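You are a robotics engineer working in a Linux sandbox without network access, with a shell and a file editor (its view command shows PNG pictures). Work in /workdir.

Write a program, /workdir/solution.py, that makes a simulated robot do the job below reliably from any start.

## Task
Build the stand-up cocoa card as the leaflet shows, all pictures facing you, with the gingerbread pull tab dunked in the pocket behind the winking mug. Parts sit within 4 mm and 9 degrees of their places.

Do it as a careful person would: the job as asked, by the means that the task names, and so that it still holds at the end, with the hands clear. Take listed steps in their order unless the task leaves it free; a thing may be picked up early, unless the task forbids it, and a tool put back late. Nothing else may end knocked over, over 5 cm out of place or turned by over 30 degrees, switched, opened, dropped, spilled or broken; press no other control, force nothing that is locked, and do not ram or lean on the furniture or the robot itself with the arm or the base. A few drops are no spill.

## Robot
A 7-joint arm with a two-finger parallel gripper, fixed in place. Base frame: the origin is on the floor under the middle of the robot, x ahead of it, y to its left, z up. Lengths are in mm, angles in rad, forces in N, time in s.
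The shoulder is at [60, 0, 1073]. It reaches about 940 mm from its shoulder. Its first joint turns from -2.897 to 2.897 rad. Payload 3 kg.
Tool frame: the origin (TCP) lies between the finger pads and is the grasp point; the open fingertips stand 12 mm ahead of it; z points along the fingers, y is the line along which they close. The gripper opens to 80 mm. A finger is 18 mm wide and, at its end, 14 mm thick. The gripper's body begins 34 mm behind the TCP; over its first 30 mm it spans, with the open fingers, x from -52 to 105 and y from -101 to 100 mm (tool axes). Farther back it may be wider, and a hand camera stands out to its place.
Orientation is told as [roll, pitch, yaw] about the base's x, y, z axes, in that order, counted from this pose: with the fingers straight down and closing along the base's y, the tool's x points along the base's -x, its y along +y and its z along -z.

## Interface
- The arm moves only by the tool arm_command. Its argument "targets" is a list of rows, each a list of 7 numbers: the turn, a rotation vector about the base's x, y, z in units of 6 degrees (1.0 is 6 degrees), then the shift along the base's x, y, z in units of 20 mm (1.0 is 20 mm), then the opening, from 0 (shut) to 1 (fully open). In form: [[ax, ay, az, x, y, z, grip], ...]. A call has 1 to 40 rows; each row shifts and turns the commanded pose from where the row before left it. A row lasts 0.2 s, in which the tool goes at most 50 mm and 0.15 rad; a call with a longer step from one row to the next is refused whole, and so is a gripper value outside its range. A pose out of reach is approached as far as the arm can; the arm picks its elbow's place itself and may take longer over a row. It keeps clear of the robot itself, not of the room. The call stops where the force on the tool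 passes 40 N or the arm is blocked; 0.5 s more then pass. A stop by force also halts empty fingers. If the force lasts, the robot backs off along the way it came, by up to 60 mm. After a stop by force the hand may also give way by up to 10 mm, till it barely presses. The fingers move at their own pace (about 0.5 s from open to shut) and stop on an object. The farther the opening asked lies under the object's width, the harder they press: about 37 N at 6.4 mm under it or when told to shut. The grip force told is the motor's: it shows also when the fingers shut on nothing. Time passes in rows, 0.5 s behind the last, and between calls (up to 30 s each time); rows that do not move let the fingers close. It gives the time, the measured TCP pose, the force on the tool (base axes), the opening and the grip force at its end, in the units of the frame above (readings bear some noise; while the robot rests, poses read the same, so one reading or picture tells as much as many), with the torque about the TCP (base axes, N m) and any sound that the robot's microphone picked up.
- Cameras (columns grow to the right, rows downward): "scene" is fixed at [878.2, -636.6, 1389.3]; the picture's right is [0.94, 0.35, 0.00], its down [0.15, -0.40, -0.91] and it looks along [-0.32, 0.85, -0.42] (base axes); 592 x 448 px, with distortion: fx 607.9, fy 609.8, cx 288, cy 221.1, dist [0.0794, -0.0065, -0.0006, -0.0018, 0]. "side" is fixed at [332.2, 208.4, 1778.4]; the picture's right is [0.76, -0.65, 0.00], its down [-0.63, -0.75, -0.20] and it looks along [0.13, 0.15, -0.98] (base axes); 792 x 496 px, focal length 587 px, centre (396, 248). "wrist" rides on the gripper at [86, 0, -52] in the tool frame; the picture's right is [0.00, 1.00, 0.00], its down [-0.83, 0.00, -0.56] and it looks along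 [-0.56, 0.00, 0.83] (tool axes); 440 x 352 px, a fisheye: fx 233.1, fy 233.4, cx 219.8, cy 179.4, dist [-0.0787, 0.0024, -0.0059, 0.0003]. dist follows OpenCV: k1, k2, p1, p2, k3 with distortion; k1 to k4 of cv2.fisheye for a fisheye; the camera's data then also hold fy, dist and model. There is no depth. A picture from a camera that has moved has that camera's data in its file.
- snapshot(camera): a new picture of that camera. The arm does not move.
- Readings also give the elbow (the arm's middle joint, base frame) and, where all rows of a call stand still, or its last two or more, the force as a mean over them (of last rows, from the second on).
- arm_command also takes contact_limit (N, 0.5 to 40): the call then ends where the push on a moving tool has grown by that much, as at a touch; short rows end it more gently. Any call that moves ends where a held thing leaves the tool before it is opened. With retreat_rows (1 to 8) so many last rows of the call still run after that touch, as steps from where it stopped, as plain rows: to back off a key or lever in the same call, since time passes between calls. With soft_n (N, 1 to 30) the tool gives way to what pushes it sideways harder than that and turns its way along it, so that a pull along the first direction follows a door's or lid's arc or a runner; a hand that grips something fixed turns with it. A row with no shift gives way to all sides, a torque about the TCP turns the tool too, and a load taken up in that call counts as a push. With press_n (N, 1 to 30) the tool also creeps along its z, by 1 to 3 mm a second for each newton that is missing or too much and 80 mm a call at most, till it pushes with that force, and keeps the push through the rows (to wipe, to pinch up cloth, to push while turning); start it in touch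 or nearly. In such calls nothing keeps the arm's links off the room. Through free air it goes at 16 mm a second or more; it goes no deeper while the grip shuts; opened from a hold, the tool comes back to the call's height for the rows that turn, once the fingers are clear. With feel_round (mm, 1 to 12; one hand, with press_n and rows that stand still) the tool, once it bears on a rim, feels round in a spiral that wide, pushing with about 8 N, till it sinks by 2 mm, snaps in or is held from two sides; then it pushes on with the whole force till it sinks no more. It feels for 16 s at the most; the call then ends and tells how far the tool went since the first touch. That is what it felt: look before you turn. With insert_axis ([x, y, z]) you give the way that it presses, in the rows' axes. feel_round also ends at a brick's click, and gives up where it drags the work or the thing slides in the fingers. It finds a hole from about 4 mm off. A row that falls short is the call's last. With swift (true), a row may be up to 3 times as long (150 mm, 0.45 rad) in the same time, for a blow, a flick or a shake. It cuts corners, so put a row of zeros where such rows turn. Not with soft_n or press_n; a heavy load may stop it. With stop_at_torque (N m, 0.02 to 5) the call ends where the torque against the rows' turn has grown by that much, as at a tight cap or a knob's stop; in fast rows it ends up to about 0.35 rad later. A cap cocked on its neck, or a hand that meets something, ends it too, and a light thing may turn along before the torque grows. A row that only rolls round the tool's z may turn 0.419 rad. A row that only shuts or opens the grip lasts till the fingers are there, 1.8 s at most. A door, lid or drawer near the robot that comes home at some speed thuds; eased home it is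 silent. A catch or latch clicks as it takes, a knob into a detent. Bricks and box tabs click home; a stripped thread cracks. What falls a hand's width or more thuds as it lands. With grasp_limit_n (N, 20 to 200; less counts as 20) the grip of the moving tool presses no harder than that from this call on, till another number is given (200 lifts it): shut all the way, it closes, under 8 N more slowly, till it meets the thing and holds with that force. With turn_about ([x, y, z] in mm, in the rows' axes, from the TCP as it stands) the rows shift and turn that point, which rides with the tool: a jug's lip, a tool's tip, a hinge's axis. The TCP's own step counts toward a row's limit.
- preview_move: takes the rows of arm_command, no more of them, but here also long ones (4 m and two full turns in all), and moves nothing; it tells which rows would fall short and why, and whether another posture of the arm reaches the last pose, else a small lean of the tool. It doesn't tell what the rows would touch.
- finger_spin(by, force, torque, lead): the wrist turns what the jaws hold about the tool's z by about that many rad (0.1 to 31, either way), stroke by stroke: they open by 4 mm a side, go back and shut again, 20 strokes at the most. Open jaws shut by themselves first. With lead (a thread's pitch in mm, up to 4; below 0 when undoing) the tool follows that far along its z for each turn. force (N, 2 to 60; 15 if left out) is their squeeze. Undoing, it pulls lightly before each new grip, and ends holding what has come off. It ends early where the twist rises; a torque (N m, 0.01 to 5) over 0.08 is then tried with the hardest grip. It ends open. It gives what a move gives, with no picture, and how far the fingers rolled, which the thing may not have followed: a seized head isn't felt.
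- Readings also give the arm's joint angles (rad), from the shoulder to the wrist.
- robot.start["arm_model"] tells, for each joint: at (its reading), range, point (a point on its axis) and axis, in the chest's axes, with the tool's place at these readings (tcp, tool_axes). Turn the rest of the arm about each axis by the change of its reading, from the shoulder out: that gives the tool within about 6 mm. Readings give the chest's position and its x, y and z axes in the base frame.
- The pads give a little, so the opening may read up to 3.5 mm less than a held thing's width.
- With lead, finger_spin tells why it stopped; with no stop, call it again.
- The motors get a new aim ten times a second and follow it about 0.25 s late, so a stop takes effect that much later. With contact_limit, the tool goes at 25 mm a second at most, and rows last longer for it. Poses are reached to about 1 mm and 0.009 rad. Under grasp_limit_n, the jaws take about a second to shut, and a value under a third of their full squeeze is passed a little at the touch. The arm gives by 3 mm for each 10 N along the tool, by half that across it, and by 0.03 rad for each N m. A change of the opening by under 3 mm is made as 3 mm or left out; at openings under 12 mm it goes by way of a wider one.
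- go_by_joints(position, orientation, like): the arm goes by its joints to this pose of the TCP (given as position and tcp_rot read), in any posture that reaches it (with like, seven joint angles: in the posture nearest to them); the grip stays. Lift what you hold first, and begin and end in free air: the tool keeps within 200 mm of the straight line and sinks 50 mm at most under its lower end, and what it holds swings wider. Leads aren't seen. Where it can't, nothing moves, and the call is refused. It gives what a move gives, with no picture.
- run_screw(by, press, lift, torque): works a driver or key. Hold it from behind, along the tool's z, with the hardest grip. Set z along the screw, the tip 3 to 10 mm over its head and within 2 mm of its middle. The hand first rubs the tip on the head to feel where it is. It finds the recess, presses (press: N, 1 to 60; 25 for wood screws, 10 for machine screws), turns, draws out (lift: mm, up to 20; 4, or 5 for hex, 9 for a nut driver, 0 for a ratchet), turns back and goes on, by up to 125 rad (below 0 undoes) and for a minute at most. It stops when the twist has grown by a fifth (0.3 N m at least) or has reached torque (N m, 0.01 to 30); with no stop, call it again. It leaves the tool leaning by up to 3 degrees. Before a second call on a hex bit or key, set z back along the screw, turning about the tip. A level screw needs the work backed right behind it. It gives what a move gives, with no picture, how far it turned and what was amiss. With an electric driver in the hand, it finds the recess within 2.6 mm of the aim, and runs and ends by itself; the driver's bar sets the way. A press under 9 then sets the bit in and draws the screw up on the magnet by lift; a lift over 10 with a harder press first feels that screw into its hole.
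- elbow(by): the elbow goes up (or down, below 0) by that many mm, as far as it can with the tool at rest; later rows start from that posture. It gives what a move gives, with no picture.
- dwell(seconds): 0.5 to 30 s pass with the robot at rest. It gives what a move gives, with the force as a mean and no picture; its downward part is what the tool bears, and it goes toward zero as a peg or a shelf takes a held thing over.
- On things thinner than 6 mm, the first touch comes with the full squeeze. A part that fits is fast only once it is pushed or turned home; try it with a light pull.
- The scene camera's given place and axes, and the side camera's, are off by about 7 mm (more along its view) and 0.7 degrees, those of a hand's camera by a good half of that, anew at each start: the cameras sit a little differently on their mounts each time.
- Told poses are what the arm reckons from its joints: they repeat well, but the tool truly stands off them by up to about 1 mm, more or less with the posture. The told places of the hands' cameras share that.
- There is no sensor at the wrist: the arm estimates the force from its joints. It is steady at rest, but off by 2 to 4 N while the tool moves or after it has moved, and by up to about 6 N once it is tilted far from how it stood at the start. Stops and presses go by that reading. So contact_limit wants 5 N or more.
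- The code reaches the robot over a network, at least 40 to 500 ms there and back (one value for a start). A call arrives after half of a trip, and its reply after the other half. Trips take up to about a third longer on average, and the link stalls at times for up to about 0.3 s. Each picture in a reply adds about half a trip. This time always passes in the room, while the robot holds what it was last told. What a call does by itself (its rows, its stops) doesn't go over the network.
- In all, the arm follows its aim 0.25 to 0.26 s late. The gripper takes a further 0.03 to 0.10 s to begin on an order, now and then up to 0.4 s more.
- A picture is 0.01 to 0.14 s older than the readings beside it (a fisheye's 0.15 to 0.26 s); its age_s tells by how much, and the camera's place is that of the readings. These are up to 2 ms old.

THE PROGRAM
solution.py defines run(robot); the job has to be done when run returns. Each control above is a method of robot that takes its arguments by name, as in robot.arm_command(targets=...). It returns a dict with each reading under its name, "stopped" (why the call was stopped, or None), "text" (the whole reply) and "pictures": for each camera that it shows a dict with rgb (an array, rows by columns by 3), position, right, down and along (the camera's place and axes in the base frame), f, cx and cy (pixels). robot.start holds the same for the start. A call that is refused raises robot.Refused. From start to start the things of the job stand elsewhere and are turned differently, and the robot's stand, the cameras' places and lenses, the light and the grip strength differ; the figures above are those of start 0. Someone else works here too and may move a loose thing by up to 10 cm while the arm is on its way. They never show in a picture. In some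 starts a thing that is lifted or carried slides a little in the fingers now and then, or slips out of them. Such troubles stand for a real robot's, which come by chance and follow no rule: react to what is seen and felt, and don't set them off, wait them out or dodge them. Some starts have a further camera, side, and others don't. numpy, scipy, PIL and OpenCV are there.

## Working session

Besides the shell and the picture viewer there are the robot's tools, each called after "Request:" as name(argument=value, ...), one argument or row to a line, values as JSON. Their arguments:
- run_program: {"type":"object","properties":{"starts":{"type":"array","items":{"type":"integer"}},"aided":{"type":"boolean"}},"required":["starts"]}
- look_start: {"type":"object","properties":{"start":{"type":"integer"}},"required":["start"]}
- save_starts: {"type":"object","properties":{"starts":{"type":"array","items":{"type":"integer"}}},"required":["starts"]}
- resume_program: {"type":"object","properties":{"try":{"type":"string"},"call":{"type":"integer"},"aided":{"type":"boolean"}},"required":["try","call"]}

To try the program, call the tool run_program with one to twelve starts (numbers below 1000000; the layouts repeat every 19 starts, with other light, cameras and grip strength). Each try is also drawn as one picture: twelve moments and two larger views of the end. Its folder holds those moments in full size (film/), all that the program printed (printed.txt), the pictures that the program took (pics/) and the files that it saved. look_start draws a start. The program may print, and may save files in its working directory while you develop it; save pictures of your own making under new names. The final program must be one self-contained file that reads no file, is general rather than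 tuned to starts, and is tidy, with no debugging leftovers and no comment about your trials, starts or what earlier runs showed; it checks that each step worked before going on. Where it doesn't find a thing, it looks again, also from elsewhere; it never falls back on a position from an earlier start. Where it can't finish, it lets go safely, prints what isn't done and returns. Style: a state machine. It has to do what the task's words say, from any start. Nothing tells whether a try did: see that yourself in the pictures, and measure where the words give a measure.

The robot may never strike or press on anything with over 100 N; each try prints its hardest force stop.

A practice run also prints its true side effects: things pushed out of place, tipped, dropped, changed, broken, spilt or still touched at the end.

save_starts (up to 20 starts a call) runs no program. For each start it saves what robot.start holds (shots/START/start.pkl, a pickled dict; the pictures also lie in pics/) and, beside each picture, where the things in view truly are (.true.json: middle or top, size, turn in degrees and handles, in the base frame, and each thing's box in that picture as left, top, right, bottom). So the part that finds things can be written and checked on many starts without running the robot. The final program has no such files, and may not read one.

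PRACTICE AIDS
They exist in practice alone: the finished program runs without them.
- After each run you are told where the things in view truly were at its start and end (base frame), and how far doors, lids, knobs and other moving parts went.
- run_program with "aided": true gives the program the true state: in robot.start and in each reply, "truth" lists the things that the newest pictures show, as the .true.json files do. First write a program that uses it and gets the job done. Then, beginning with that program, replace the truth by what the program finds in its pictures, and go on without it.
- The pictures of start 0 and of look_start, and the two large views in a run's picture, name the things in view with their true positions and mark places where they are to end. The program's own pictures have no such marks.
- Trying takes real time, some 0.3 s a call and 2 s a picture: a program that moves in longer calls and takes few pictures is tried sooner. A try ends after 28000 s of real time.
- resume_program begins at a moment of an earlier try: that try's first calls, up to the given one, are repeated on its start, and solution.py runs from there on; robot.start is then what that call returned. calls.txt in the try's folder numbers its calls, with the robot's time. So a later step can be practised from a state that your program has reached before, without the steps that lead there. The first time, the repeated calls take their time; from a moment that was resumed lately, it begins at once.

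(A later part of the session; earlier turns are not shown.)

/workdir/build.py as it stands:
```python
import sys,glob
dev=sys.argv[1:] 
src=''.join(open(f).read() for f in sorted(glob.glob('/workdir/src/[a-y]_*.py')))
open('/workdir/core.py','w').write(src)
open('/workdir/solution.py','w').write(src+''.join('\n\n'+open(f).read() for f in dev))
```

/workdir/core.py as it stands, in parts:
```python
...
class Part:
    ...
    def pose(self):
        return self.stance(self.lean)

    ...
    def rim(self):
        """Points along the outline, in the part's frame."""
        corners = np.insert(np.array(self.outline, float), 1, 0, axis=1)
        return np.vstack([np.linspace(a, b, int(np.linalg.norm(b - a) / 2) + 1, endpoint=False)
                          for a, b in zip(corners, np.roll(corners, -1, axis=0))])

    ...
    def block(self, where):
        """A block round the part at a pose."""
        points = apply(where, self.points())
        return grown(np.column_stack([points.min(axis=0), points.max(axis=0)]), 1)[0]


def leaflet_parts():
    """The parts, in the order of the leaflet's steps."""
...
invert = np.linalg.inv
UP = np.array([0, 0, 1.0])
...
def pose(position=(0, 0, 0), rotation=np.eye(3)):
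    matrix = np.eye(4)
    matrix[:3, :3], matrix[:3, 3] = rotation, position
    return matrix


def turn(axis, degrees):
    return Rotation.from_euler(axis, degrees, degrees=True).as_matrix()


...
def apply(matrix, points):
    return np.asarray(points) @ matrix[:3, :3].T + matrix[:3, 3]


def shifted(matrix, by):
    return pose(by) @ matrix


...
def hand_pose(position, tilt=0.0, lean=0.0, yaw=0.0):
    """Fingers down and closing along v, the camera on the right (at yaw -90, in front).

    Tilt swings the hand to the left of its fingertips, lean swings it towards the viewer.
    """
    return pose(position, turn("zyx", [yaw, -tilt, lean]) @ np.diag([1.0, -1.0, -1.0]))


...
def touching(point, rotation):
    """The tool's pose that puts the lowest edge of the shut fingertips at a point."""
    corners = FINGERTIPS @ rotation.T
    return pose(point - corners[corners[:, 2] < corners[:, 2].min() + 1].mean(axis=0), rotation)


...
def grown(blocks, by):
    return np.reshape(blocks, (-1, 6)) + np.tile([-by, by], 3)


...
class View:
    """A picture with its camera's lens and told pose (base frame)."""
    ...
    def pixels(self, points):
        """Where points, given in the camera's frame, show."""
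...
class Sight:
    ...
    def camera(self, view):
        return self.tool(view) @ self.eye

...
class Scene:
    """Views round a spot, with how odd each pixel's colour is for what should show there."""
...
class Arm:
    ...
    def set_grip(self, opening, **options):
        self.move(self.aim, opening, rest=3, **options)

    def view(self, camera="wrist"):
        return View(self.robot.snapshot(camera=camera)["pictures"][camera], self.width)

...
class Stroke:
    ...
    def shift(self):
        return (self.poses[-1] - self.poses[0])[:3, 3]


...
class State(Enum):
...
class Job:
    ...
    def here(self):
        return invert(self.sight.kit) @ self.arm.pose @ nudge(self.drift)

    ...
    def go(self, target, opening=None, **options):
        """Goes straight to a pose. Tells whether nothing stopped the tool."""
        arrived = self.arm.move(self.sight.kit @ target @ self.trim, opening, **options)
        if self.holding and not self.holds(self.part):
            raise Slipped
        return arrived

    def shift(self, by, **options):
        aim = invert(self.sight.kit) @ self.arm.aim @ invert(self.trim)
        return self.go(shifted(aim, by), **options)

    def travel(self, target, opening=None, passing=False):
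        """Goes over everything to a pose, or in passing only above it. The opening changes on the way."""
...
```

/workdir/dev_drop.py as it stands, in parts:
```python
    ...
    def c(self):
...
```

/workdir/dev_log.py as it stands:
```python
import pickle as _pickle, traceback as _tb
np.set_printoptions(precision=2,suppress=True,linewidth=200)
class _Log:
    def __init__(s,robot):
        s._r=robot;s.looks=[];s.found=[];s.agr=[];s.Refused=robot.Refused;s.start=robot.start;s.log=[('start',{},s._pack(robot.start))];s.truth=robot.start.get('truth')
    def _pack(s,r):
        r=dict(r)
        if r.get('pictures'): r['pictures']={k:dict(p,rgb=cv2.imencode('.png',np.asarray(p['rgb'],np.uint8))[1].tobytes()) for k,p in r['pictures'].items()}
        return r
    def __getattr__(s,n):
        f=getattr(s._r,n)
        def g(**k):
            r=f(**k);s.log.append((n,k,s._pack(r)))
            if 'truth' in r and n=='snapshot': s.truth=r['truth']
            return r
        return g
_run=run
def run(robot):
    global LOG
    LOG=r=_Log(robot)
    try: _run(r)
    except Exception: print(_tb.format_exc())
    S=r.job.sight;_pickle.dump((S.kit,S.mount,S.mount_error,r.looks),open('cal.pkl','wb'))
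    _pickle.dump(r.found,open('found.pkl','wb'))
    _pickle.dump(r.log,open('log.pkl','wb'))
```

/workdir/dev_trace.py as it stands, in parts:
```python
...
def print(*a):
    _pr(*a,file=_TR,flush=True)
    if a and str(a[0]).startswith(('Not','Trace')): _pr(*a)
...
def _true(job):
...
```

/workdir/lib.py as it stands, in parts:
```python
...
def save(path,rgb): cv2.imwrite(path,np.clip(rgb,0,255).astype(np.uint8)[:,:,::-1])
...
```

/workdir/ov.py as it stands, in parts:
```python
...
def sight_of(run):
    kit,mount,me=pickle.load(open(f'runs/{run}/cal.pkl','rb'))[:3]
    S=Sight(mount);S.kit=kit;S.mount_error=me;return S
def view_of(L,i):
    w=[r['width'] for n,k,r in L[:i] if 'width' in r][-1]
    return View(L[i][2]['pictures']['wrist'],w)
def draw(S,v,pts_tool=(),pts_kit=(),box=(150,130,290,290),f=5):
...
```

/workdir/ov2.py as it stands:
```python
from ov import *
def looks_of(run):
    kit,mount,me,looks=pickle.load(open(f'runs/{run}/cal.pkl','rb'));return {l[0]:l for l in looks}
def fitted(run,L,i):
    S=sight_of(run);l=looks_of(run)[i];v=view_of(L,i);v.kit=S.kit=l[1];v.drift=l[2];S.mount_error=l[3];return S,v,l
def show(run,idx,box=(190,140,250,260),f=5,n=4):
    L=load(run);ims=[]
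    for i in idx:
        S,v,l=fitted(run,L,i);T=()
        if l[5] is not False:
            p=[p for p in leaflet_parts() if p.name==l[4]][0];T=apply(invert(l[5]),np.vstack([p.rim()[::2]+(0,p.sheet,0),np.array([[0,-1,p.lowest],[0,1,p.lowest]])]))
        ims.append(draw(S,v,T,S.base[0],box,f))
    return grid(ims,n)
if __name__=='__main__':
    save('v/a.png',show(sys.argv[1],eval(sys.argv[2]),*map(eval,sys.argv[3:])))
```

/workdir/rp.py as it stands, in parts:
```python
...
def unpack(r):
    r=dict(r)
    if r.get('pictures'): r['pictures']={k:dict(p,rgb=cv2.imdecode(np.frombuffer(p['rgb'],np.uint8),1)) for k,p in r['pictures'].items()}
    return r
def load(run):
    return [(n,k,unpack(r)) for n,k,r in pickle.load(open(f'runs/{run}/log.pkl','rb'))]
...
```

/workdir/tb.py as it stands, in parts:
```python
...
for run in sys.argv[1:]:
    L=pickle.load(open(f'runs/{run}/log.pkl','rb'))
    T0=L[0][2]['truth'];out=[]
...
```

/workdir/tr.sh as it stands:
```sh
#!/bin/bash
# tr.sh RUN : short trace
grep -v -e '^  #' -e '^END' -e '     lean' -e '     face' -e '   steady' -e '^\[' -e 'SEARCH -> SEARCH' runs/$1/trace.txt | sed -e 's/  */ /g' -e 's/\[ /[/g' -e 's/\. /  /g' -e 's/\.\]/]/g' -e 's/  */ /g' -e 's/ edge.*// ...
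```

```bash
cd /workdir && ./tr.sh 030_start6 | grep -v -e '^TOOK' -e 'push left' -e 'feel left' | cut -c1-100 | awk '/^FOUND/{if(f)print f;f=$0;next} /^STROKE/{print f " | " $0;f="";next} {if(f)print f;f="";print}' | sed -e 's/FOUND //' -e 's/STROKE //' -e 's/twist 0 //' > v/s6.txt; grep -n 'CARRY' v/s6.txt; sed -n '/winking mug CARRY/,$p' v/s6.txt | grep -v 'twist' | head -60
```

```text
1:! #215 right candy cane CARRY -> SEARCH [135 -149 84]
17:! #493 winking mug CARRY -> SEARCH [-197 -114 75]
35:! #681 speech bubble CARRY -> SEARCH [198 -134 117]
50:! #913 banner CARRY -> SEARCH [-17 -56 173]
! #493 winking mug CARRY -> SEARCH [-197 -114 75]
#502 1.60 [-260 -92 16] up [-0.01 0.86 0.51] [-0.7 1.2 -3.2] yaw 0 tilt 60
#511 1.81 [-260 -92 16] up [-0 0.86 0.51] [1.8 0.3 -3.4] yaw 0 tilt 60 | press at [-269 -79 32] by [132 0 0] yaw -90 lean 0
#526 2.47 [-137 -100 8] up [0.04 0.99 0.14] [1.1 -2.4 -3.5] yaw -2 tilt 90 | press at [-144 -118 21] by [137 -58 0] yaw -90 lean -15
#582 2.47 [-0 -158 7] up [-0.02 -1 -0.06] [1.6 -0.6 -3 ] yaw -180 tilt 90 | press at [-15 -151 21] by [52 -67 -4] yaw -90 lean -15
#600 -0.07 [48 -204 13] up [0.45 -0.89 0.08] [-7.5 -2 -13.3] yaw -179 tilt 116
#608 -0.23 [50 -198 14] up [0.76 -0.63 0.17] [-12.5 -6.7 -13.6] yaw -179 tilt 116
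#616 -0.24 [20 -200 17] up [-0.73 -0.68 0.11] [20.1 -5.9 -17.2] yaw -179 tilt 116
#625 -0.34 [279 -78 18] up [-0.93 0.26 -0.25] [-242.1 -127 -18 ] yaw -179 tilt 116
#635 -0.15 [20 -12 47] up [0.01 0.03 1 ] [20.5 -194.8 -46.7] yaw -179 tilt 116
#643 -0.09 [15 56 29] up [-0.29 -0.27 0.92] [23.5 -261.1 -28.8] yaw -179 tilt 116
#652 -0.15 [252 1 31] up [-0.03 -0.1 0.99] [-212.1 -208.2 -31 ] yaw -179 tilt 116
#661 -0.55 [-167 -27 85] up [-0.65 0.67 -0.36] [204.5 -178.6 -85.5] yaw -179 tilt 116
#669 0.07 [-141 155 81] up [-0.37 -0.11 -0.92] [181.2 -361 -80.5] yaw -179 tilt 116
! #669 winking mug SEARCH -> GIVE_UP [-238 2 132]
! #669 pull tab CHOOSE -> GIVE_UP [-238 2 132]
! #681 speech bubble CARRY -> SEARCH [198 -134 117]
#690 0.26 [218 -133 14] up [-1 0.01 0.09] [-1.3 0.4 -2 ] yaw 0 tilt 84 | push at [190 -112 38] by [0 -22 0] yaw 0 lean 15
#706 2.89 [217 -126 2] up [-0.99 0.12 -0.01] [-1 1 -0.5] yaw -96 tilt 90 | press at [189 -126 16] by [-217 0 0] yaw -90 lean 24
#782 3.32 [-1 -158 1] up [-0.13 -0.99 -0.02] [-1.3 -0.1 -0.4] yaw -7 tilt 90
! stopped #787  passed its limit at 40 N 
 | press at [2 -120 15] by [49 -57 0] yaw -90 lean 15
#817 3.20 [5 -164 1] up [-0.04 -1 -0.01] [-1.2 0.9 -0.5] yaw -2 tilt 90 | press at [5 -126 15] by [43 -51 0] yaw -90 lean 15
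#832 2.03 [41 -209 1] up [-0.09 -0.98 -0.17] [-1.5 0.6 0.1] yaw -10 tilt 99 | press at [43 -180 13] by [6 -10 0] yaw 0 lean 0
#848 2.13 [47 -219 0] up [-0.1 -0.99 -0.08] [-1.5 0.2 -0.4] yaw -6 tilt 93
! #848 speech bubble SEARCH -> SCOOP [28 -214 141]
SCOOPED [0 0 62.4] [-0.13 0 -0.99] w 1.8
! #913 banner CARRY -> SEARCH [-17 -56 173]
#922 2.94 [-50 -101 4] up [-0 1 -0.08] [-0.6 -0 -0.7] yaw 0 tilt 90
#931 2.80 [-51 -100 4] up [-0 0.97 0.25] [1.5 -2.1 -0.9] yaw 0 tilt 90 | press at [-98 -103 18] by [51 -58 0] yaw -90 lean 0
#1186 2.60 [-0 -158 4] up [0.15 -0.97 -0.19] [1.2 -0.6 -0.6] yaw -171 tilt 90 | press at [-22 -165 20] by [43 -61 -6] yaw -90 lean -15
#1208 0.09 [21 -194 14] up [0.07 0.55 -0.83] [0.7 -2.6 -9.3] yaw -179 tilt 163
#1216 -0.38 [42 -237 9] up [0.2 -0.07 0.98] [-16.7 39.7 -3.5] yaw -179 tilt 163
#1224 0.04 [21 -197 7] up [-0.13 0.22 0.97] [0.9 0.8 -2.1] yaw -179 tilt 163
#1236 -0.15 [4 57 51] up [0.97 0.22 0.1 ] [22.6 -254.7 -46.1] yaw -179 tilt 163
#1245 -0.16 [239 -90 67] up [-0.8 -0.59 0 ] [-217.5 -106.3 -62 ] yaw -179 tilt 163
#1257 -0.36 [-108 44 61] up [-0.52 -0.85 0.13] [135.1 -241.9 -55.7] yaw -179 tilt 163
#1266 -0.26 [238 -88 67] up [1 -0.02 -0 ] [-215.9 -108.1 -62 ] yaw -179 tilt 163
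#1276 -0.54 [-262 -69 118] up [0.77 0.63 0.07] [286.6 -128 -112.5] yaw -179 tilt 163
#1284 -0.19 [-383 -109 28] up [0.54 -0.72 -0.43] [404.9 -87.4 -22.8] yaw -179 tilt 163
! #1284 banner SEARCH -> GIVE_UP [-280 2 103]
Not done: the winking mug (it fell and wasn't found).
Not done: the pull tab (the winking mug is missing).
Not done: the banner (it fell and wasn't found).
```

```bash
cd /workdir && cat ov.py | head -30; cat > fc.py <<'E'
"""Collects finder cases from runs: fc.py RUN... -> fcases/RUN.pkl"""
from ov2 import *
import os
def cases(run):
    L=pickle.load(open(f'runs/{run}/log.pkl','rb'));F=pickle.load(open(f'runs/{run}/found.pkl','rb'));LK=looks_of(run);out=[]
    L=[(n,k,r) for n,k,r in L]
    class Lazy(list):
        def __getitem__(s,i):
            if isinstance(i,slice): return list.__getitem__(s,i)
            n,k,r=list.__getitem__(s,i);return n,k,unpack(r)
    Z=Lazy(L);Z0=sight_of(run)
    prev={}
    for i,name,P,e,near,st in F:
        idx=[j for j in sorted(LK) if j<=i][-4:];views=[]
        for j in idx:
            l=LK[j];v=View(Z[j][2]['pictures']['wrist'],80);v.kit=l[1];v.drift=l[2];views.append(v)
        import copy
        S=copy.copy(Z0);S.kit=l[1];S.mount_error=l[3]
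        parts=leaflet_parts()
        for p,(n,foot,lean,loose,face) in zip(parts,st): p.foot,p.lean,p.loose,p.face=foot,lean,loose,face
        p=[p for p in parts if p.name==name][0];key=name.replace('left ','').replace('right ','')
        T=[t for j in range(i,0,-1) if L[j][0]=='snapshot' and j>i-60 for t in L[j][2].get('truth',[]) if key in t['name']]
        std=[q.foot for q in parts if q.foot is not None and key in q.name]
        T=[(apply(invert(S.kit),t['centre']),(t['yaw']+225)%360-180,t['tilt']) for t in T]
        T=[t for t in T if all(np.linalg.norm((t[0]-f)[:2])>9 for f in std)]
        for v in views: v.screens=grown([q.block(q.pose) for q in parts if q.foot is not None],2)
        out.append(dict(run=run,i=i,S=S,views=views,parts=parts,part=p,near=near,P=P,e=e,true=T[0] if T else None))
    return out
def picture(c,P=None,sc=None,r=60,f=2,ks=range(4)):
    S=c['S'];p=c['part'];P=c['P'] if P is None else P
    sc=sc or Scene(S,c['views'],[q for q in c['parts'] if q.foot is not None]);ims=[]
    for j in ks:
        v=c['views'][j];C=invert(S.camera(v))
        px=v.pixels(apply(C@P,np.vstack([p.rim(),[(-p.tab,0,p.lowest),(p.tab,0,p.lowest)]])+(0,p.sheet,0)));ctr=np.round(v.pixels(apply(C,c['true'][0]))).astype(int)
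        cut=lambda im:cv2.resize(cv2.getRectSubPix(np.clip(im,0,255).astype(np.uint8),(2*r,2*r),tuple(map(float,ctr))),None,fx=f,fy=f)
        a=cut(v.rgb);b=cut(np.dstack([sc.maps[j][...,3]*40+80]*2+[sc.maps[j][...,4]*80]))
        for q in (px-ctr+r)*f: cv2.circle(b,tuple(np.round(q).astype(int)),1,(255,0,0),-1)
        ims+=[a,b]
    return np.hstack(ims)
if __name__=='__main__':
    os.makedirs('fcases',exist_ok=True)
    for run in sys.argv[1:]: pickle.dump(cases(run),open(f'fcases/{run}.pkl','wb'))
E
python3 fc.py 030_start6 030_start9 030_start13 030_start1 030_start8 028_start2 028_start10; python3 - <<'E'
from fc import *
g=lambda run,i:[c for c in pickle.load(open(f'fcases/{run}.pkl','rb')) if c['i']==i][0]
save('v/a.png',np.vstack([picture(g(*a),ks=(0,1,3)) for a in (('030_start6',600),('030_start6',1224),('030_start9',664),('030_start13',561),('030_start13',586))]))
for run,a,b in (('030_start1',30,1110),('030_start9',30,660)):
    L=pickle.load(open(f'runs/{run}/log.pkl','rb'));last=None
    for i in range(a,b):
        if L[i][0]=='snapshot':
            for t in L[i][2].get('truth',[]):
                if 'backdrop' in t['name']:
                    if last!=t['centre']: print(run,i,t['centre'],t['tilt'])
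                    last=t['centre']
E
```

```text
import sys
from rp import *
def sight_of(run):
    kit,mount,me=pickle.load(open(f'runs/{run}/cal.pkl','rb'))[:3]
    S=Sight(mount);S.kit=kit;S.mount_error=me;return S
def view_of(L,i):
    w=[r['width'] for n,k,r in L[:i] if 'width' in r][-1]
    return View(L[i][2]['pictures']['wrist'],w)
def draw(S,v,pts_tool=(),pts_kit=(),box=(150,130,290,290),f=5):
    im=cv2.resize(np.clip(v.rgb[box[1]:box[3],box[0]:box[2]],0,255).astype(np.uint8),None,fx=f,fy=f,interpolation=cv2.INTER_CUBIC)
    for P,M,c in ((pts_tool,invert(S.eye),(255,0,255)),(pts_kit,invert(S.camera(v)),(0,255,255))):
        if len(P):
            for p in (v.pixels(apply(M,np.array(P)))-box[:2]+0.5)*f-0.5: cv2.circle(im,(int(round(p[0])),int(round(p[1]))),1,c,-1)
    return im
if __name__=='__main__':
    ims=[]
    for run,i,name,hz in (('010_start11',271,'dotted mug',45),('010_start13',260,'dotted mug',43)):
        L=load(run);S=sight_of(run);v=view_of(L,i);S.fit([v],(5,3,2),False)
        p=[p for p in leaflet_parts() if p.name==name][0]
        rim=p.rim();rim=rim[rim[:,0]>5]
        T=apply(invert(hand_pose((1,0,hz))),rim)
        ims.append(draw(S,v,np.vstack([T,pad_lines(v.opening)[0]]),np.vstack([S.lines[0],[(u,16+d,42) for u in range(-22,0,2) for d in (-1.5,1.5)]])))
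    save('v/a.png',np.hstack(ims))
030_start1 31 [503.0, 617.0, 795.0] 4
030_start1 45 [509.0, 622.0, 795.0] 6
030_start1 698 [503.0, 616.0, 795.0] 6
030_start1 1070 [509.0, 622.0, 795.0] 6
030_start9 31 [397.0, 723.0, 795.0] 4
030_start9 47 [403.0, 728.0, 795.0] 6
030_start9 285 [402.0, 728.0, 795.0] 6
030_start9 309 [396.0, 721.0, 795.0] 6
030_start9 607 [403.0, 728.0, 795.0] 6
030_start9 658 [396.0, 721.0, 795.0] 6
```

View /workdir/v/a.png

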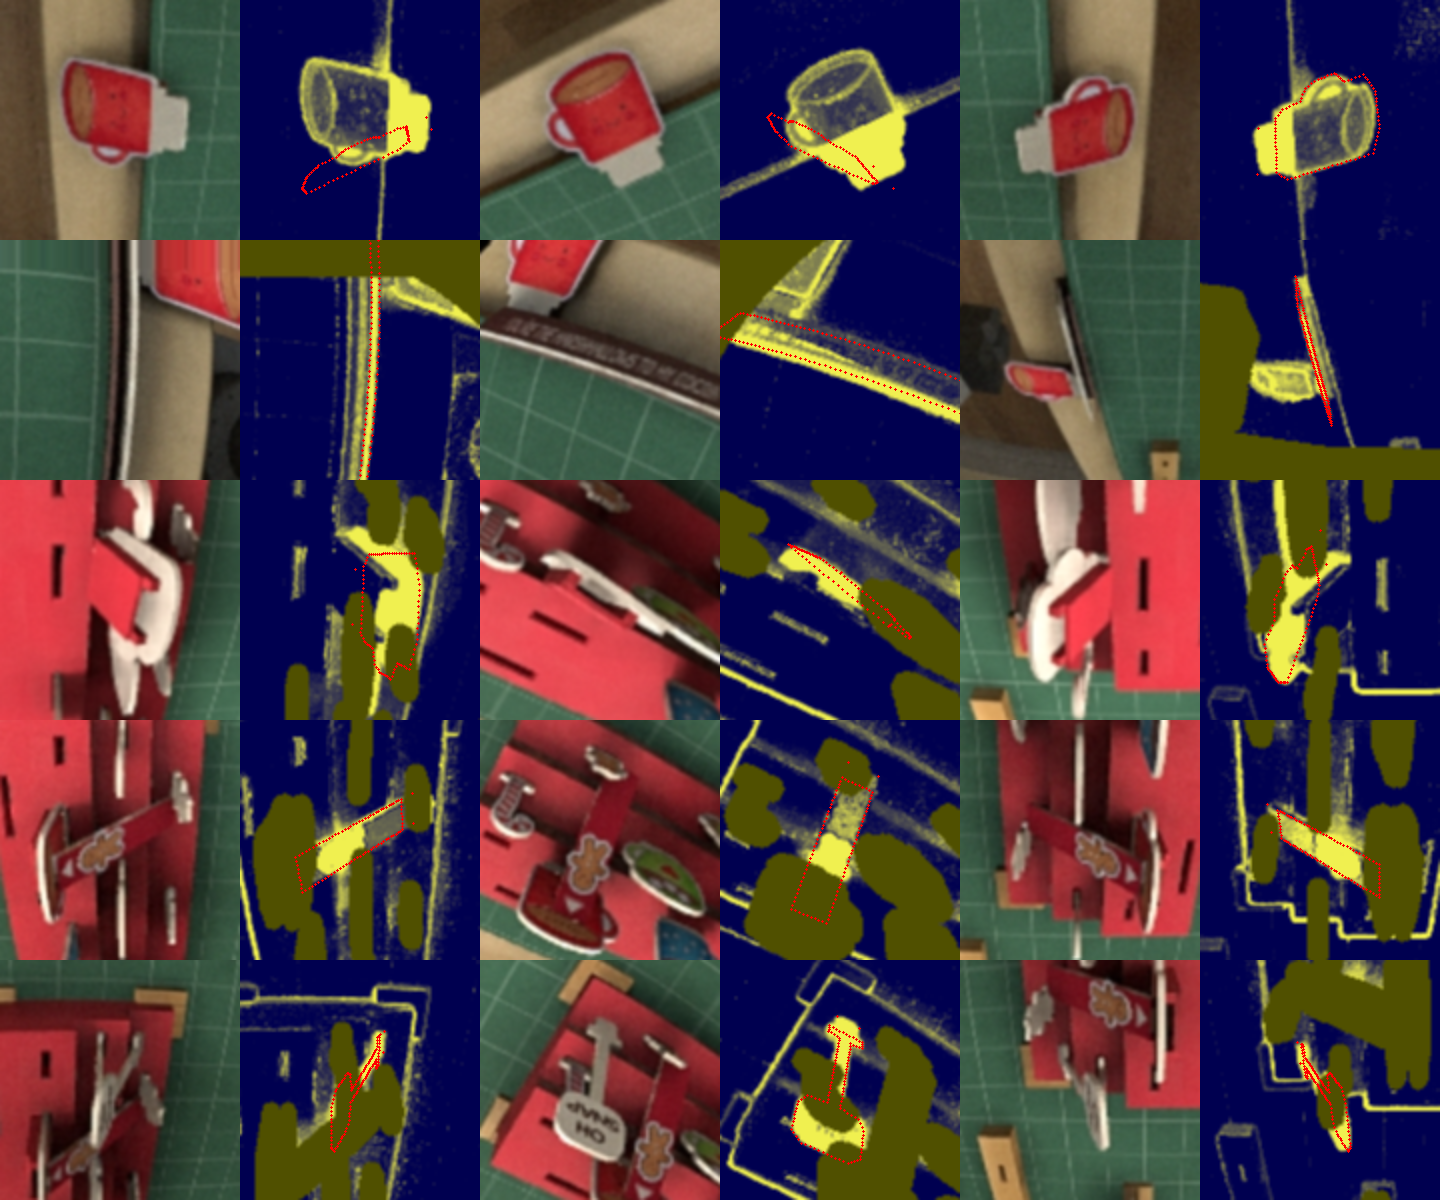

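```bash
cd /workdir && cat > dev_drag.py <<'E'
def _exp():
    def slide(self):
        part=self.part;arm=self.arm
        def truth():
            arm.view('wrist')
            m=[t for t in _true(self) if part.name in t[0]]
            return m[0][5],m[0][2]
        V=[(13,1.5,.05),(13,3,.05),(13,4.5,.05),(13,3,.12),(0,1.5,.05),(0,3,.05),(0,3,.12),(5,3,.05),(13,6,.05)]
        LOG.rng.shuffle(V)
        c=apply(part.pose,part.middle)
        self.travel(hand_pose((c[0],c[1],90),yaw=-90),0);c,y=truth()
        low, high = part.bounds
        length, axis = max((high[0] - low[0], 0), (high[1] - part.lowest, 2))
        opening = np.clip(length - 22, 14, 70)
        off=np.degrees(np.arctan2(*part.pose[1::-1, axis])) - 90-y
        for tilt,pre,spin in V:
            out=[]
            for sg in (1,-1):
                yaw=(y+off+(180 if sg>0 else 90))%180-(180 if sg>0 else 90)
                yaw=(y+off+215)%180-215 if sg>0 else (y+off+155)%180-155
                tw=sg*60
                rot=hand_pose((0,0,0),tilt)[:3,:3];m=np.array([c[0],c[1],part.thickness+.5]);sh=(np.array([0,-135,0])-m)*(1,1,0)
                P=[touching(m+sh*s,turn('z',yaw+tw*s)@rot) for s in np.linspace(0,1,4)]
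                self.travel(shifted(P[0],10*UP),opening)
                self.go(shifted(P[0],-8*UP),pace=2,contact_limit=5);dz=self.here[2,3]-P[0][2,3];st='';T=[]
                for t in P:
                    if not self.go(shifted(t,(dz-pre)*UP),pace=2.5,spin=spin,contact_limit=25): st+='H' if 'its limit' in arm.reading['stopped'] else 's'
                    T.append(arm.reading['wrist_torque']@arm.pose[:3,0])
                F=arm.reading['contact_force'][2]
                self.shift(20*UP,pace=5)
                self.travel(hand_pose((0,-135,90),yaw=-90));c,y1=truth()
                out.append('g%.2f %s F%.0f T%s d%.0f'%(((y1-y+180)%360-180)/tw,st,F,np.round(T,1),np.linalg.norm((c-(0,-135,0))[:2])));y=y1
            print('V',tilt,pre,spin,part.name[:6],*out)
        return State.LEAVE
    Job.slide=slide;Job.scoop=slide
    def carry(self):
        h=self.here
        self.travel(pose((h[0,3],-178,h[2,3]),h[:3,:3]),passing=True)
        self.travel(hand_pose((0,-130,self.grip.hold[2,3]+20),lean=25))
        self.arm.set_grip(40);self.shift((0,0,30));raise Slipped
    Job.carry=carry
    def ch(self):
        import random
        LOG.rng=random.Random(int(sum(LOG.start['position'])*10))
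        U,V=np.round(-invert(self.sight.kit)[:2,3]/50)
        k={(88,718):8,(38,617):7,(38,668):0}[min([(88,718),(38,617),(38,668)],key=lambda a:np.linalg.norm(a+invert(self.sight.kit)[:2,3]))]
        self.part=self.parts[k];self.goal=np.array(self.part.place,float);return State.TAKE
    Job.choose=ch
    Job.leave=lambda self:State.DONE
_exp()
E
python3 build.py dev_trace.py dev_log.py dev_drag.py
```

```text
(no output)
```

Request:
run_program(
  starts=[2,10,6],
  aided=true,
)

```text
start 2: the program ran to its end; ended at 463 s after 264 calls; force stops 0; side effects: none; picture: runs/031_start2/film.png
truly, at the start (base frame, mm): gingerbread man cutout middle [728.0, 134.0, 764.0], turned -45.0 degrees; tree biscuit cutout middle [701.0, 254.0, 767.0], turned -45.0 degrees; gingerbread girl cutout middle [654.0, 209.0, 766.0], turned -45.0 degrees; candy cane cutout middle [808.0, 147.0, 773.0], turned -45.0 degrees; snowflake cup cutout middle [382.0, 481.0, 770.0], turned -45.0 degrees; marshmallow cup cutout middle [289.0, 573.0, 770.0], turned -45.0 degrees; candy cane cutout middle [689.0, 174.0, 773.0], turned -45.0 degrees; cream topped mug cutout middle [447.0, 529.0, 777.0], turned -45.0 degrees; dotted mug cutout middle [340.0, 636.0, 773.0], turned -45.0 degrees; winking mug cutout middle [398.0, 584.0, 773.0], turned -45.0 degrees; speech bubble cutout middle [774.0, 180.0, 784.0], turned -45.0 degrees; gingerbread pull tab middle [735.0, 216.0, 784.0], turned -45.0 degrees; snowflake backdrop middle [468.0, 652.0, 795.0], turned -45.0 degrees; folded greeting banner middle [810.0, 272.0, 773.0], turned -45.0 degrees
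truly, at the end (base frame, mm): gingerbread man cutout middle [728.0, 134.0, 764.0], turned -45.0 degrees; tree biscuit cutout middle [701.0, 254.0, 767.0], turned -45.0 degrees; gingerbread girl cutout middle [654.0, 209.0, 766.0], turned -45.0 degrees; candy cane cutout middle [808.0, 147.0, 773.0], turned -45.0 degrees; snowflake cup cutout middle [382.0, 481.0, 770.0], turned -45.0 degrees; marshmallow cup cutout middle [289.0, 573.0, 770.0], turned -45.0 degrees; candy cane cutout middle [689.0, 174.0, 773.0], turned -45.0 degrees; cream topped mug cutout middle [447.0, 529.0, 777.0], turned -45.0 degrees; dotted mug cutout middle [535.0, 357.0, 742.0], turned -67.0 degrees; winking mug cutout middle [398.0, 584.0, 773.0], turned -45.0 degrees; speech bubble cutout middle [774.0, 180.0, 784.0], turned -45.0 degrees; gingerbread pull tab middle [734.0, 215.0, 784.0], turned -45.0 degrees; snowflake backdrop middle [473.0, 657.0, 795.0], turned -45.0 degrees; folded greeting banner middle [810.0, 272.0, 773.0], turned -45.0 degrees; green project board middle [601.0, 417.0, 755.0], turned -45.0 degrees; stepped card base middle [629.0, 445.0, 762.0], turned -45.0 degrees

start 10: the program ran to its end; ended at 476 s after 267 calls; force stops 3, the hardest at 40 N; side effects: none; picture: runs/031_start10/film.png
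truly, at the start (base frame, mm): gingerbread man cutout middle [622.0, 99.0, 764.0], turned -45.0 degrees; tree biscuit cutout middle [595.0, 218.0, 767.0], turned -45.0 degrees; gingerbread girl cutout middle [548.0, 173.0, 766.0], turned -45.0 degrees; candy cane cutout middle [702.0, 111.0, 773.0], turned -45.0 degrees; snowflake cup cutout middle [275.0, 446.0, 770.0], turned -45.0 degrees; marshmallow cup cutout middle [183.0, 538.0, 770.0], turned -45.0 degrees; candy cane cutout middle [583.0, 138.0, 773.0], turned -45.0 degrees; cream topped mug cutout middle [340.0, 494.0, 777.0], turned -45.0 degrees; dotted mug cutout middle [234.0, 600.0, 773.0], turned -45.0 degrees; winking mug cutout middle [292.0, 549.0, 773.0], turned -45.0 degrees; speech bubble cutout middle [668.0, 145.0, 784.0], turned -45.0 degrees; gingerbread pull tab middle [629.0, 181.0, 784.0], turned -45.0 degrees; snowflake backdrop middle [362.0, 617.0, 795.0], turned -45.0 degrees; folded greeting banner middle [704.0, 237.0, 773.0], turned -45.0 degrees
truly, at the end (base frame, mm): gingerbread man cutout middle [429.0, 312.0, 742.0], turned -43.0 degrees; tree biscuit cutout middle [595.0, 218.0, 767.0], turned -45.0 degrees; gingerbread girl cutout middle [548.0, 173.0, 766.0], turned -45.0 degrees; candy cane cutout middle [702.0, 111.0, 773.0], turned -45.0 degrees; snowflake cup cutout middle [275.0, 446.0, 770.0], turned -45.0 degrees; marshmallow cup cutout middle [183.0, 538.0, 770.0], turned -45.0 degrees; candy cane cutout middle [583.0, 138.0, 773.0], turned -45.0 degrees; cream topped mug cutout middle [340.0, 494.0, 777.0], turned -45.0 degrees; dotted mug cutout middle [234.0, 600.0, 773.0], turned -45.0 degrees; winking mug cutout middle [292.0, 549.0, 773.0], turned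 -45.0 degrees; speech bubble cutout middle [668.0, 145.0, 784.0], turned -45.0 degrees; gingerbread pull tab middle [628.0, 180.0, 784.0], turned -45.0 degrees; snowflake backdrop middle [367.0, 622.0, 795.0], turned -45.0 degrees; folded greeting banner middle [703.0, 237.0, 773.0], turned -45.0 degrees; green project board middle [495.0, 382.0, 755.0], turned -45.0 degrees; stepped card base middle [523.0, 410.0, 762.0], turned -45.0 degrees

start 6: the program ran to its end; ended at 474 s after 269 calls; force stops 0; side effects: none; picture: runs/031_start6/film.png
truly, at the start (base frame, mm): gingerbread man cutout middle [658.0, 134.0, 764.0], turned -45.0 degrees; tree biscuit cutout middle [630.0, 254.0, 767.0], turned -45.0 degrees; gingerbread girl cutout middle [583.0, 209.0, 766.0], turned -45.0 degrees; candy cane cutout middle [737.0, 147.0, 773.0], turned -45.0 degrees; snowflake cup cutout middle [311.0, 481.0, 770.0], turned -45.0 degrees; marshmallow cup cutout middle [219.0, 573.0, 770.0], turned -45.0 degrees; candy cane cutout middle [618.0, 174.0, 773.0], turned -45.0 degrees; cream topped mug cutout middle [376.0, 529.0, 777.0], turned -45.0 degrees; dotted mug cutout middle [270.0, 636.0, 773.0], turned -45.0 degrees; winking mug cutout middle [327.0, 584.0, 773.0], turned -45.0 degrees; speech bubble cutout middle [704.0, 180.0, 784.0], turned -45.0 degrees; gingerbread pull tab middle [665.0, 216.0, 784.0], turned -45.0 degrees; snowflake backdrop middle [397.0, 652.0, 795.0], turned -45.0 degrees; folded greeting banner middle [739.0, 272.0, 773.0], turned -45.0 degrees; green project board middle [530.0, 417.0, 755.0], turned -45.0 degrees; stepped card base middle [559.0, 445.0, 762.0], turned -45.0 degrees
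truly, at the end (base frame, mm): gingerbread man cutout middle [658.0, 134.0, 764.0], turned -45.0 degrees; tree biscuit cutout middle [630.0, 254.0, 767.0], turned -45.0 degrees; gingerbread girl cutout middle [583.0, 209.0, 766.0], turned -45.0 degrees; candy cane cutout middle [737.0, 147.0, 773.0], turned -45.0 degrees; snowflake cup cutout middle [311.0, 481.0, 770.0], turned -45.0 degrees; marshmallow cup cutout middle [219.0, 573.0, 770.0], turned -45.0 degrees; candy cane cutout middle [618.0, 174.0, 773.0], turned -45.0 degrees; cream topped mug cutout middle [376.0, 529.0, 777.0], turned -45.0 degrees; dotted mug cutout middle [463.0, 350.0, 742.0], turned -59.0 degrees; winking mug cutout middle [327.0, 584.0, 773.0], turned -45.0 degrees; speech bubble cutout middle [704.0, 180.0, 784.0], turned -45.0 degrees; gingerbread pull tab middle [664.0, 215.0, 784.0], turned -45.0 degrees; snowflake backdrop middle [403.0, 657.0, 795.0], turned -45.0 degrees; folded greeting banner middle [739.0, 272.0, 773.0], turned -45.0 degrees; green project board middle [530.0, 417.0, 755.0], turned -45.0 degrees; stepped card base middle [559.0, 445.0, 762.0], turned -45.0 degrees
```

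```bash
cd /workdir && grep -h '^V' runs/031_*/trace.txt | sort | sed -e 's/  */ /g'
```

```text
V 0 1.5 0.05 dotted g0.62 F4 T[-0. 0.1 0.1 0.1] d2 g0.62 F7 T[0.1 0. 0.1 0.2] d2
V 0 1.5 0.05 dotted g0.63 F3 T[ 0.3 -0. 0. -0. ] d2 g0.48 F2 T[-0. 0. 0.2 0.1] d1
V 0 1.5 0.05 ginger g0.85 F7 T[-0.2 0.1 -0.1 -0.1] d2 g0.77 F7 T[-0.1 -0. 0. -0. ] d2
V 0 3 0.05 dotted g0.58 F4 T[-0.1 0.1 0.1 0.1] d2 g0.68 F7 T[-0.1 0.1 0.1 0.1] d6
V 0 3 0.05 dotted g0.77 F8 T[-0.4 0. -0.1 -0.1] d3 g0.68 F9 T[ 0.1 -0.1 -0.2 0.1] d2
V 0 3 0.05 ginger g0.95 F9 T[ 0.1 0.1 -0.1 -0.1] d2 g0.87 F8 T[-0.2 -0.1 0. 0.1] d1
V 0 3 0.12 dotted g0.55 F8 T[0.2 0.1 0.3 0.2] d5 g0.77 F6 T[-0.1 0. 0.1 -0. ] d1
V 0 3 0.12 dotted g0.67 F8 T[-0.2 0.1 -0.2 0. ] d2 g0.73 F8 T[0. 0.1 0. 0.1] d2
V 0 3 0.12 ginger g0.92 F7 T[-0. 0. -0.1 -0.3] d3 g0.92 F8 T[-0.1 -0.2 0.1 0.1] d1
V 13 1.5 0.05 dotted g0.17 F5 T[-0.1 -0. -0.1 0.3] d2 g0.22 F2 T[-0. -0. -0.1 -0.1] d4
V 13 1.5 0.05 dotted g0.18 F3 T[ 0. -0.1 -0.3 0. ] d4 g0.22 F5 T[-0.1 -0. 0.1 0.1] d5
V 13 1.5 0.05 ginger g0.58 F7 T[-0. 0. -0. -0.] d3 g0.42 F5 T[0. 0.1 0. 0. ] d2
V 13 3 0.05 dotted g0.17 F4 T[ 0.2 -0.1 -0. 0.2] d3 g0.17 F7 T[-0. -0.1 -0.2 -0.1] d2
V 13 3 0.05 dotted g0.33 F6 T[ 0.1 -0. -0. 0.1] d2 g0.50 F8 T[ 0. -0. -0.2 0. ] d5
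V 13 3 0.05 ginger g0.80 F9 T[-0. 0. 0. -0.] d4 g0.58 F8 T[-0. 0. 0. -0.] d1
V 13 3 0.12 dotted g0.38 F5 T[-0. 0. -0. -0.1] d3 g0.53 F5 T[ 0. -0.1 -0.1 -0. ] d8
V 13 3 0.12 dotted g0.42 F7 T[ 0. -0. 0.2 0.2] d2 g0.40 F7 T[-0.1 0. -0.1 0.1] d5
V 13 3 0.12 ginger g0.37 F7 T[0.2 0.2 0. 0. ] d1 g0.57 F9 T[-0. 0.2 0.1 0.1] d2
V 13 4.5 0.05 dotted g0.22 F8 T[ 0.1 -0.1 0.1 0.1] d2 g0.25 F6 T[-0. 0. 0. -0.] d4
V 13 4.5 0.05 dotted g0.68 F12 T[ 0.2 0.2 0. -0. ] d3 g0.63 F8 T[ 0.1 -0. 0.1 0.1] d6
V 13 4.5 0.05 ginger g0.60 H F14 T[ 0.1 -0.1 -0.2 -0.1] d1 g0.90 F11 T[-0.1 0.1 0.1 0. ] d1
V 13 6 0.05 dotted g0.78 F12 T[-0. 0.2 -0.1 0. ] d5 g0.47 F11 T[ 0. -0.2 -0.2 0.2] d2
V 13 6 0.05 dotted g0.83 F12 T[ 0.1 -0.1 -0.3 -0. ] d3 g0.80 F14 T[0.2 0.1 0. 0.1] d5
V 13 6 0.05 ginger g0.98 F16 T[ 0.1 -0.1 0.1 -0.1] d2 g0.95 F15 T[-0. 0.1 0.1 -0. ] d1
V 5 3 0.05 dotted g0.20 F6 T[-0.2 0.1 -0. 0.2] d1 g0.47 F8 T[-0. -0.1 -0. -0.2] d5
V 5 3 0.05 dotted g0.42 F6 T[0.1 0. 0.1 0.2] d2 g0.57 F6 T[ 0. -0.2 -0.2 0.1] d9
V 5 3 0.05 ginger g0.68 H F9 T[ 0. -0. 0. 0.2] d4 g0.73 F7 T[-0.1 0. 0.1 -0.1] d2
```

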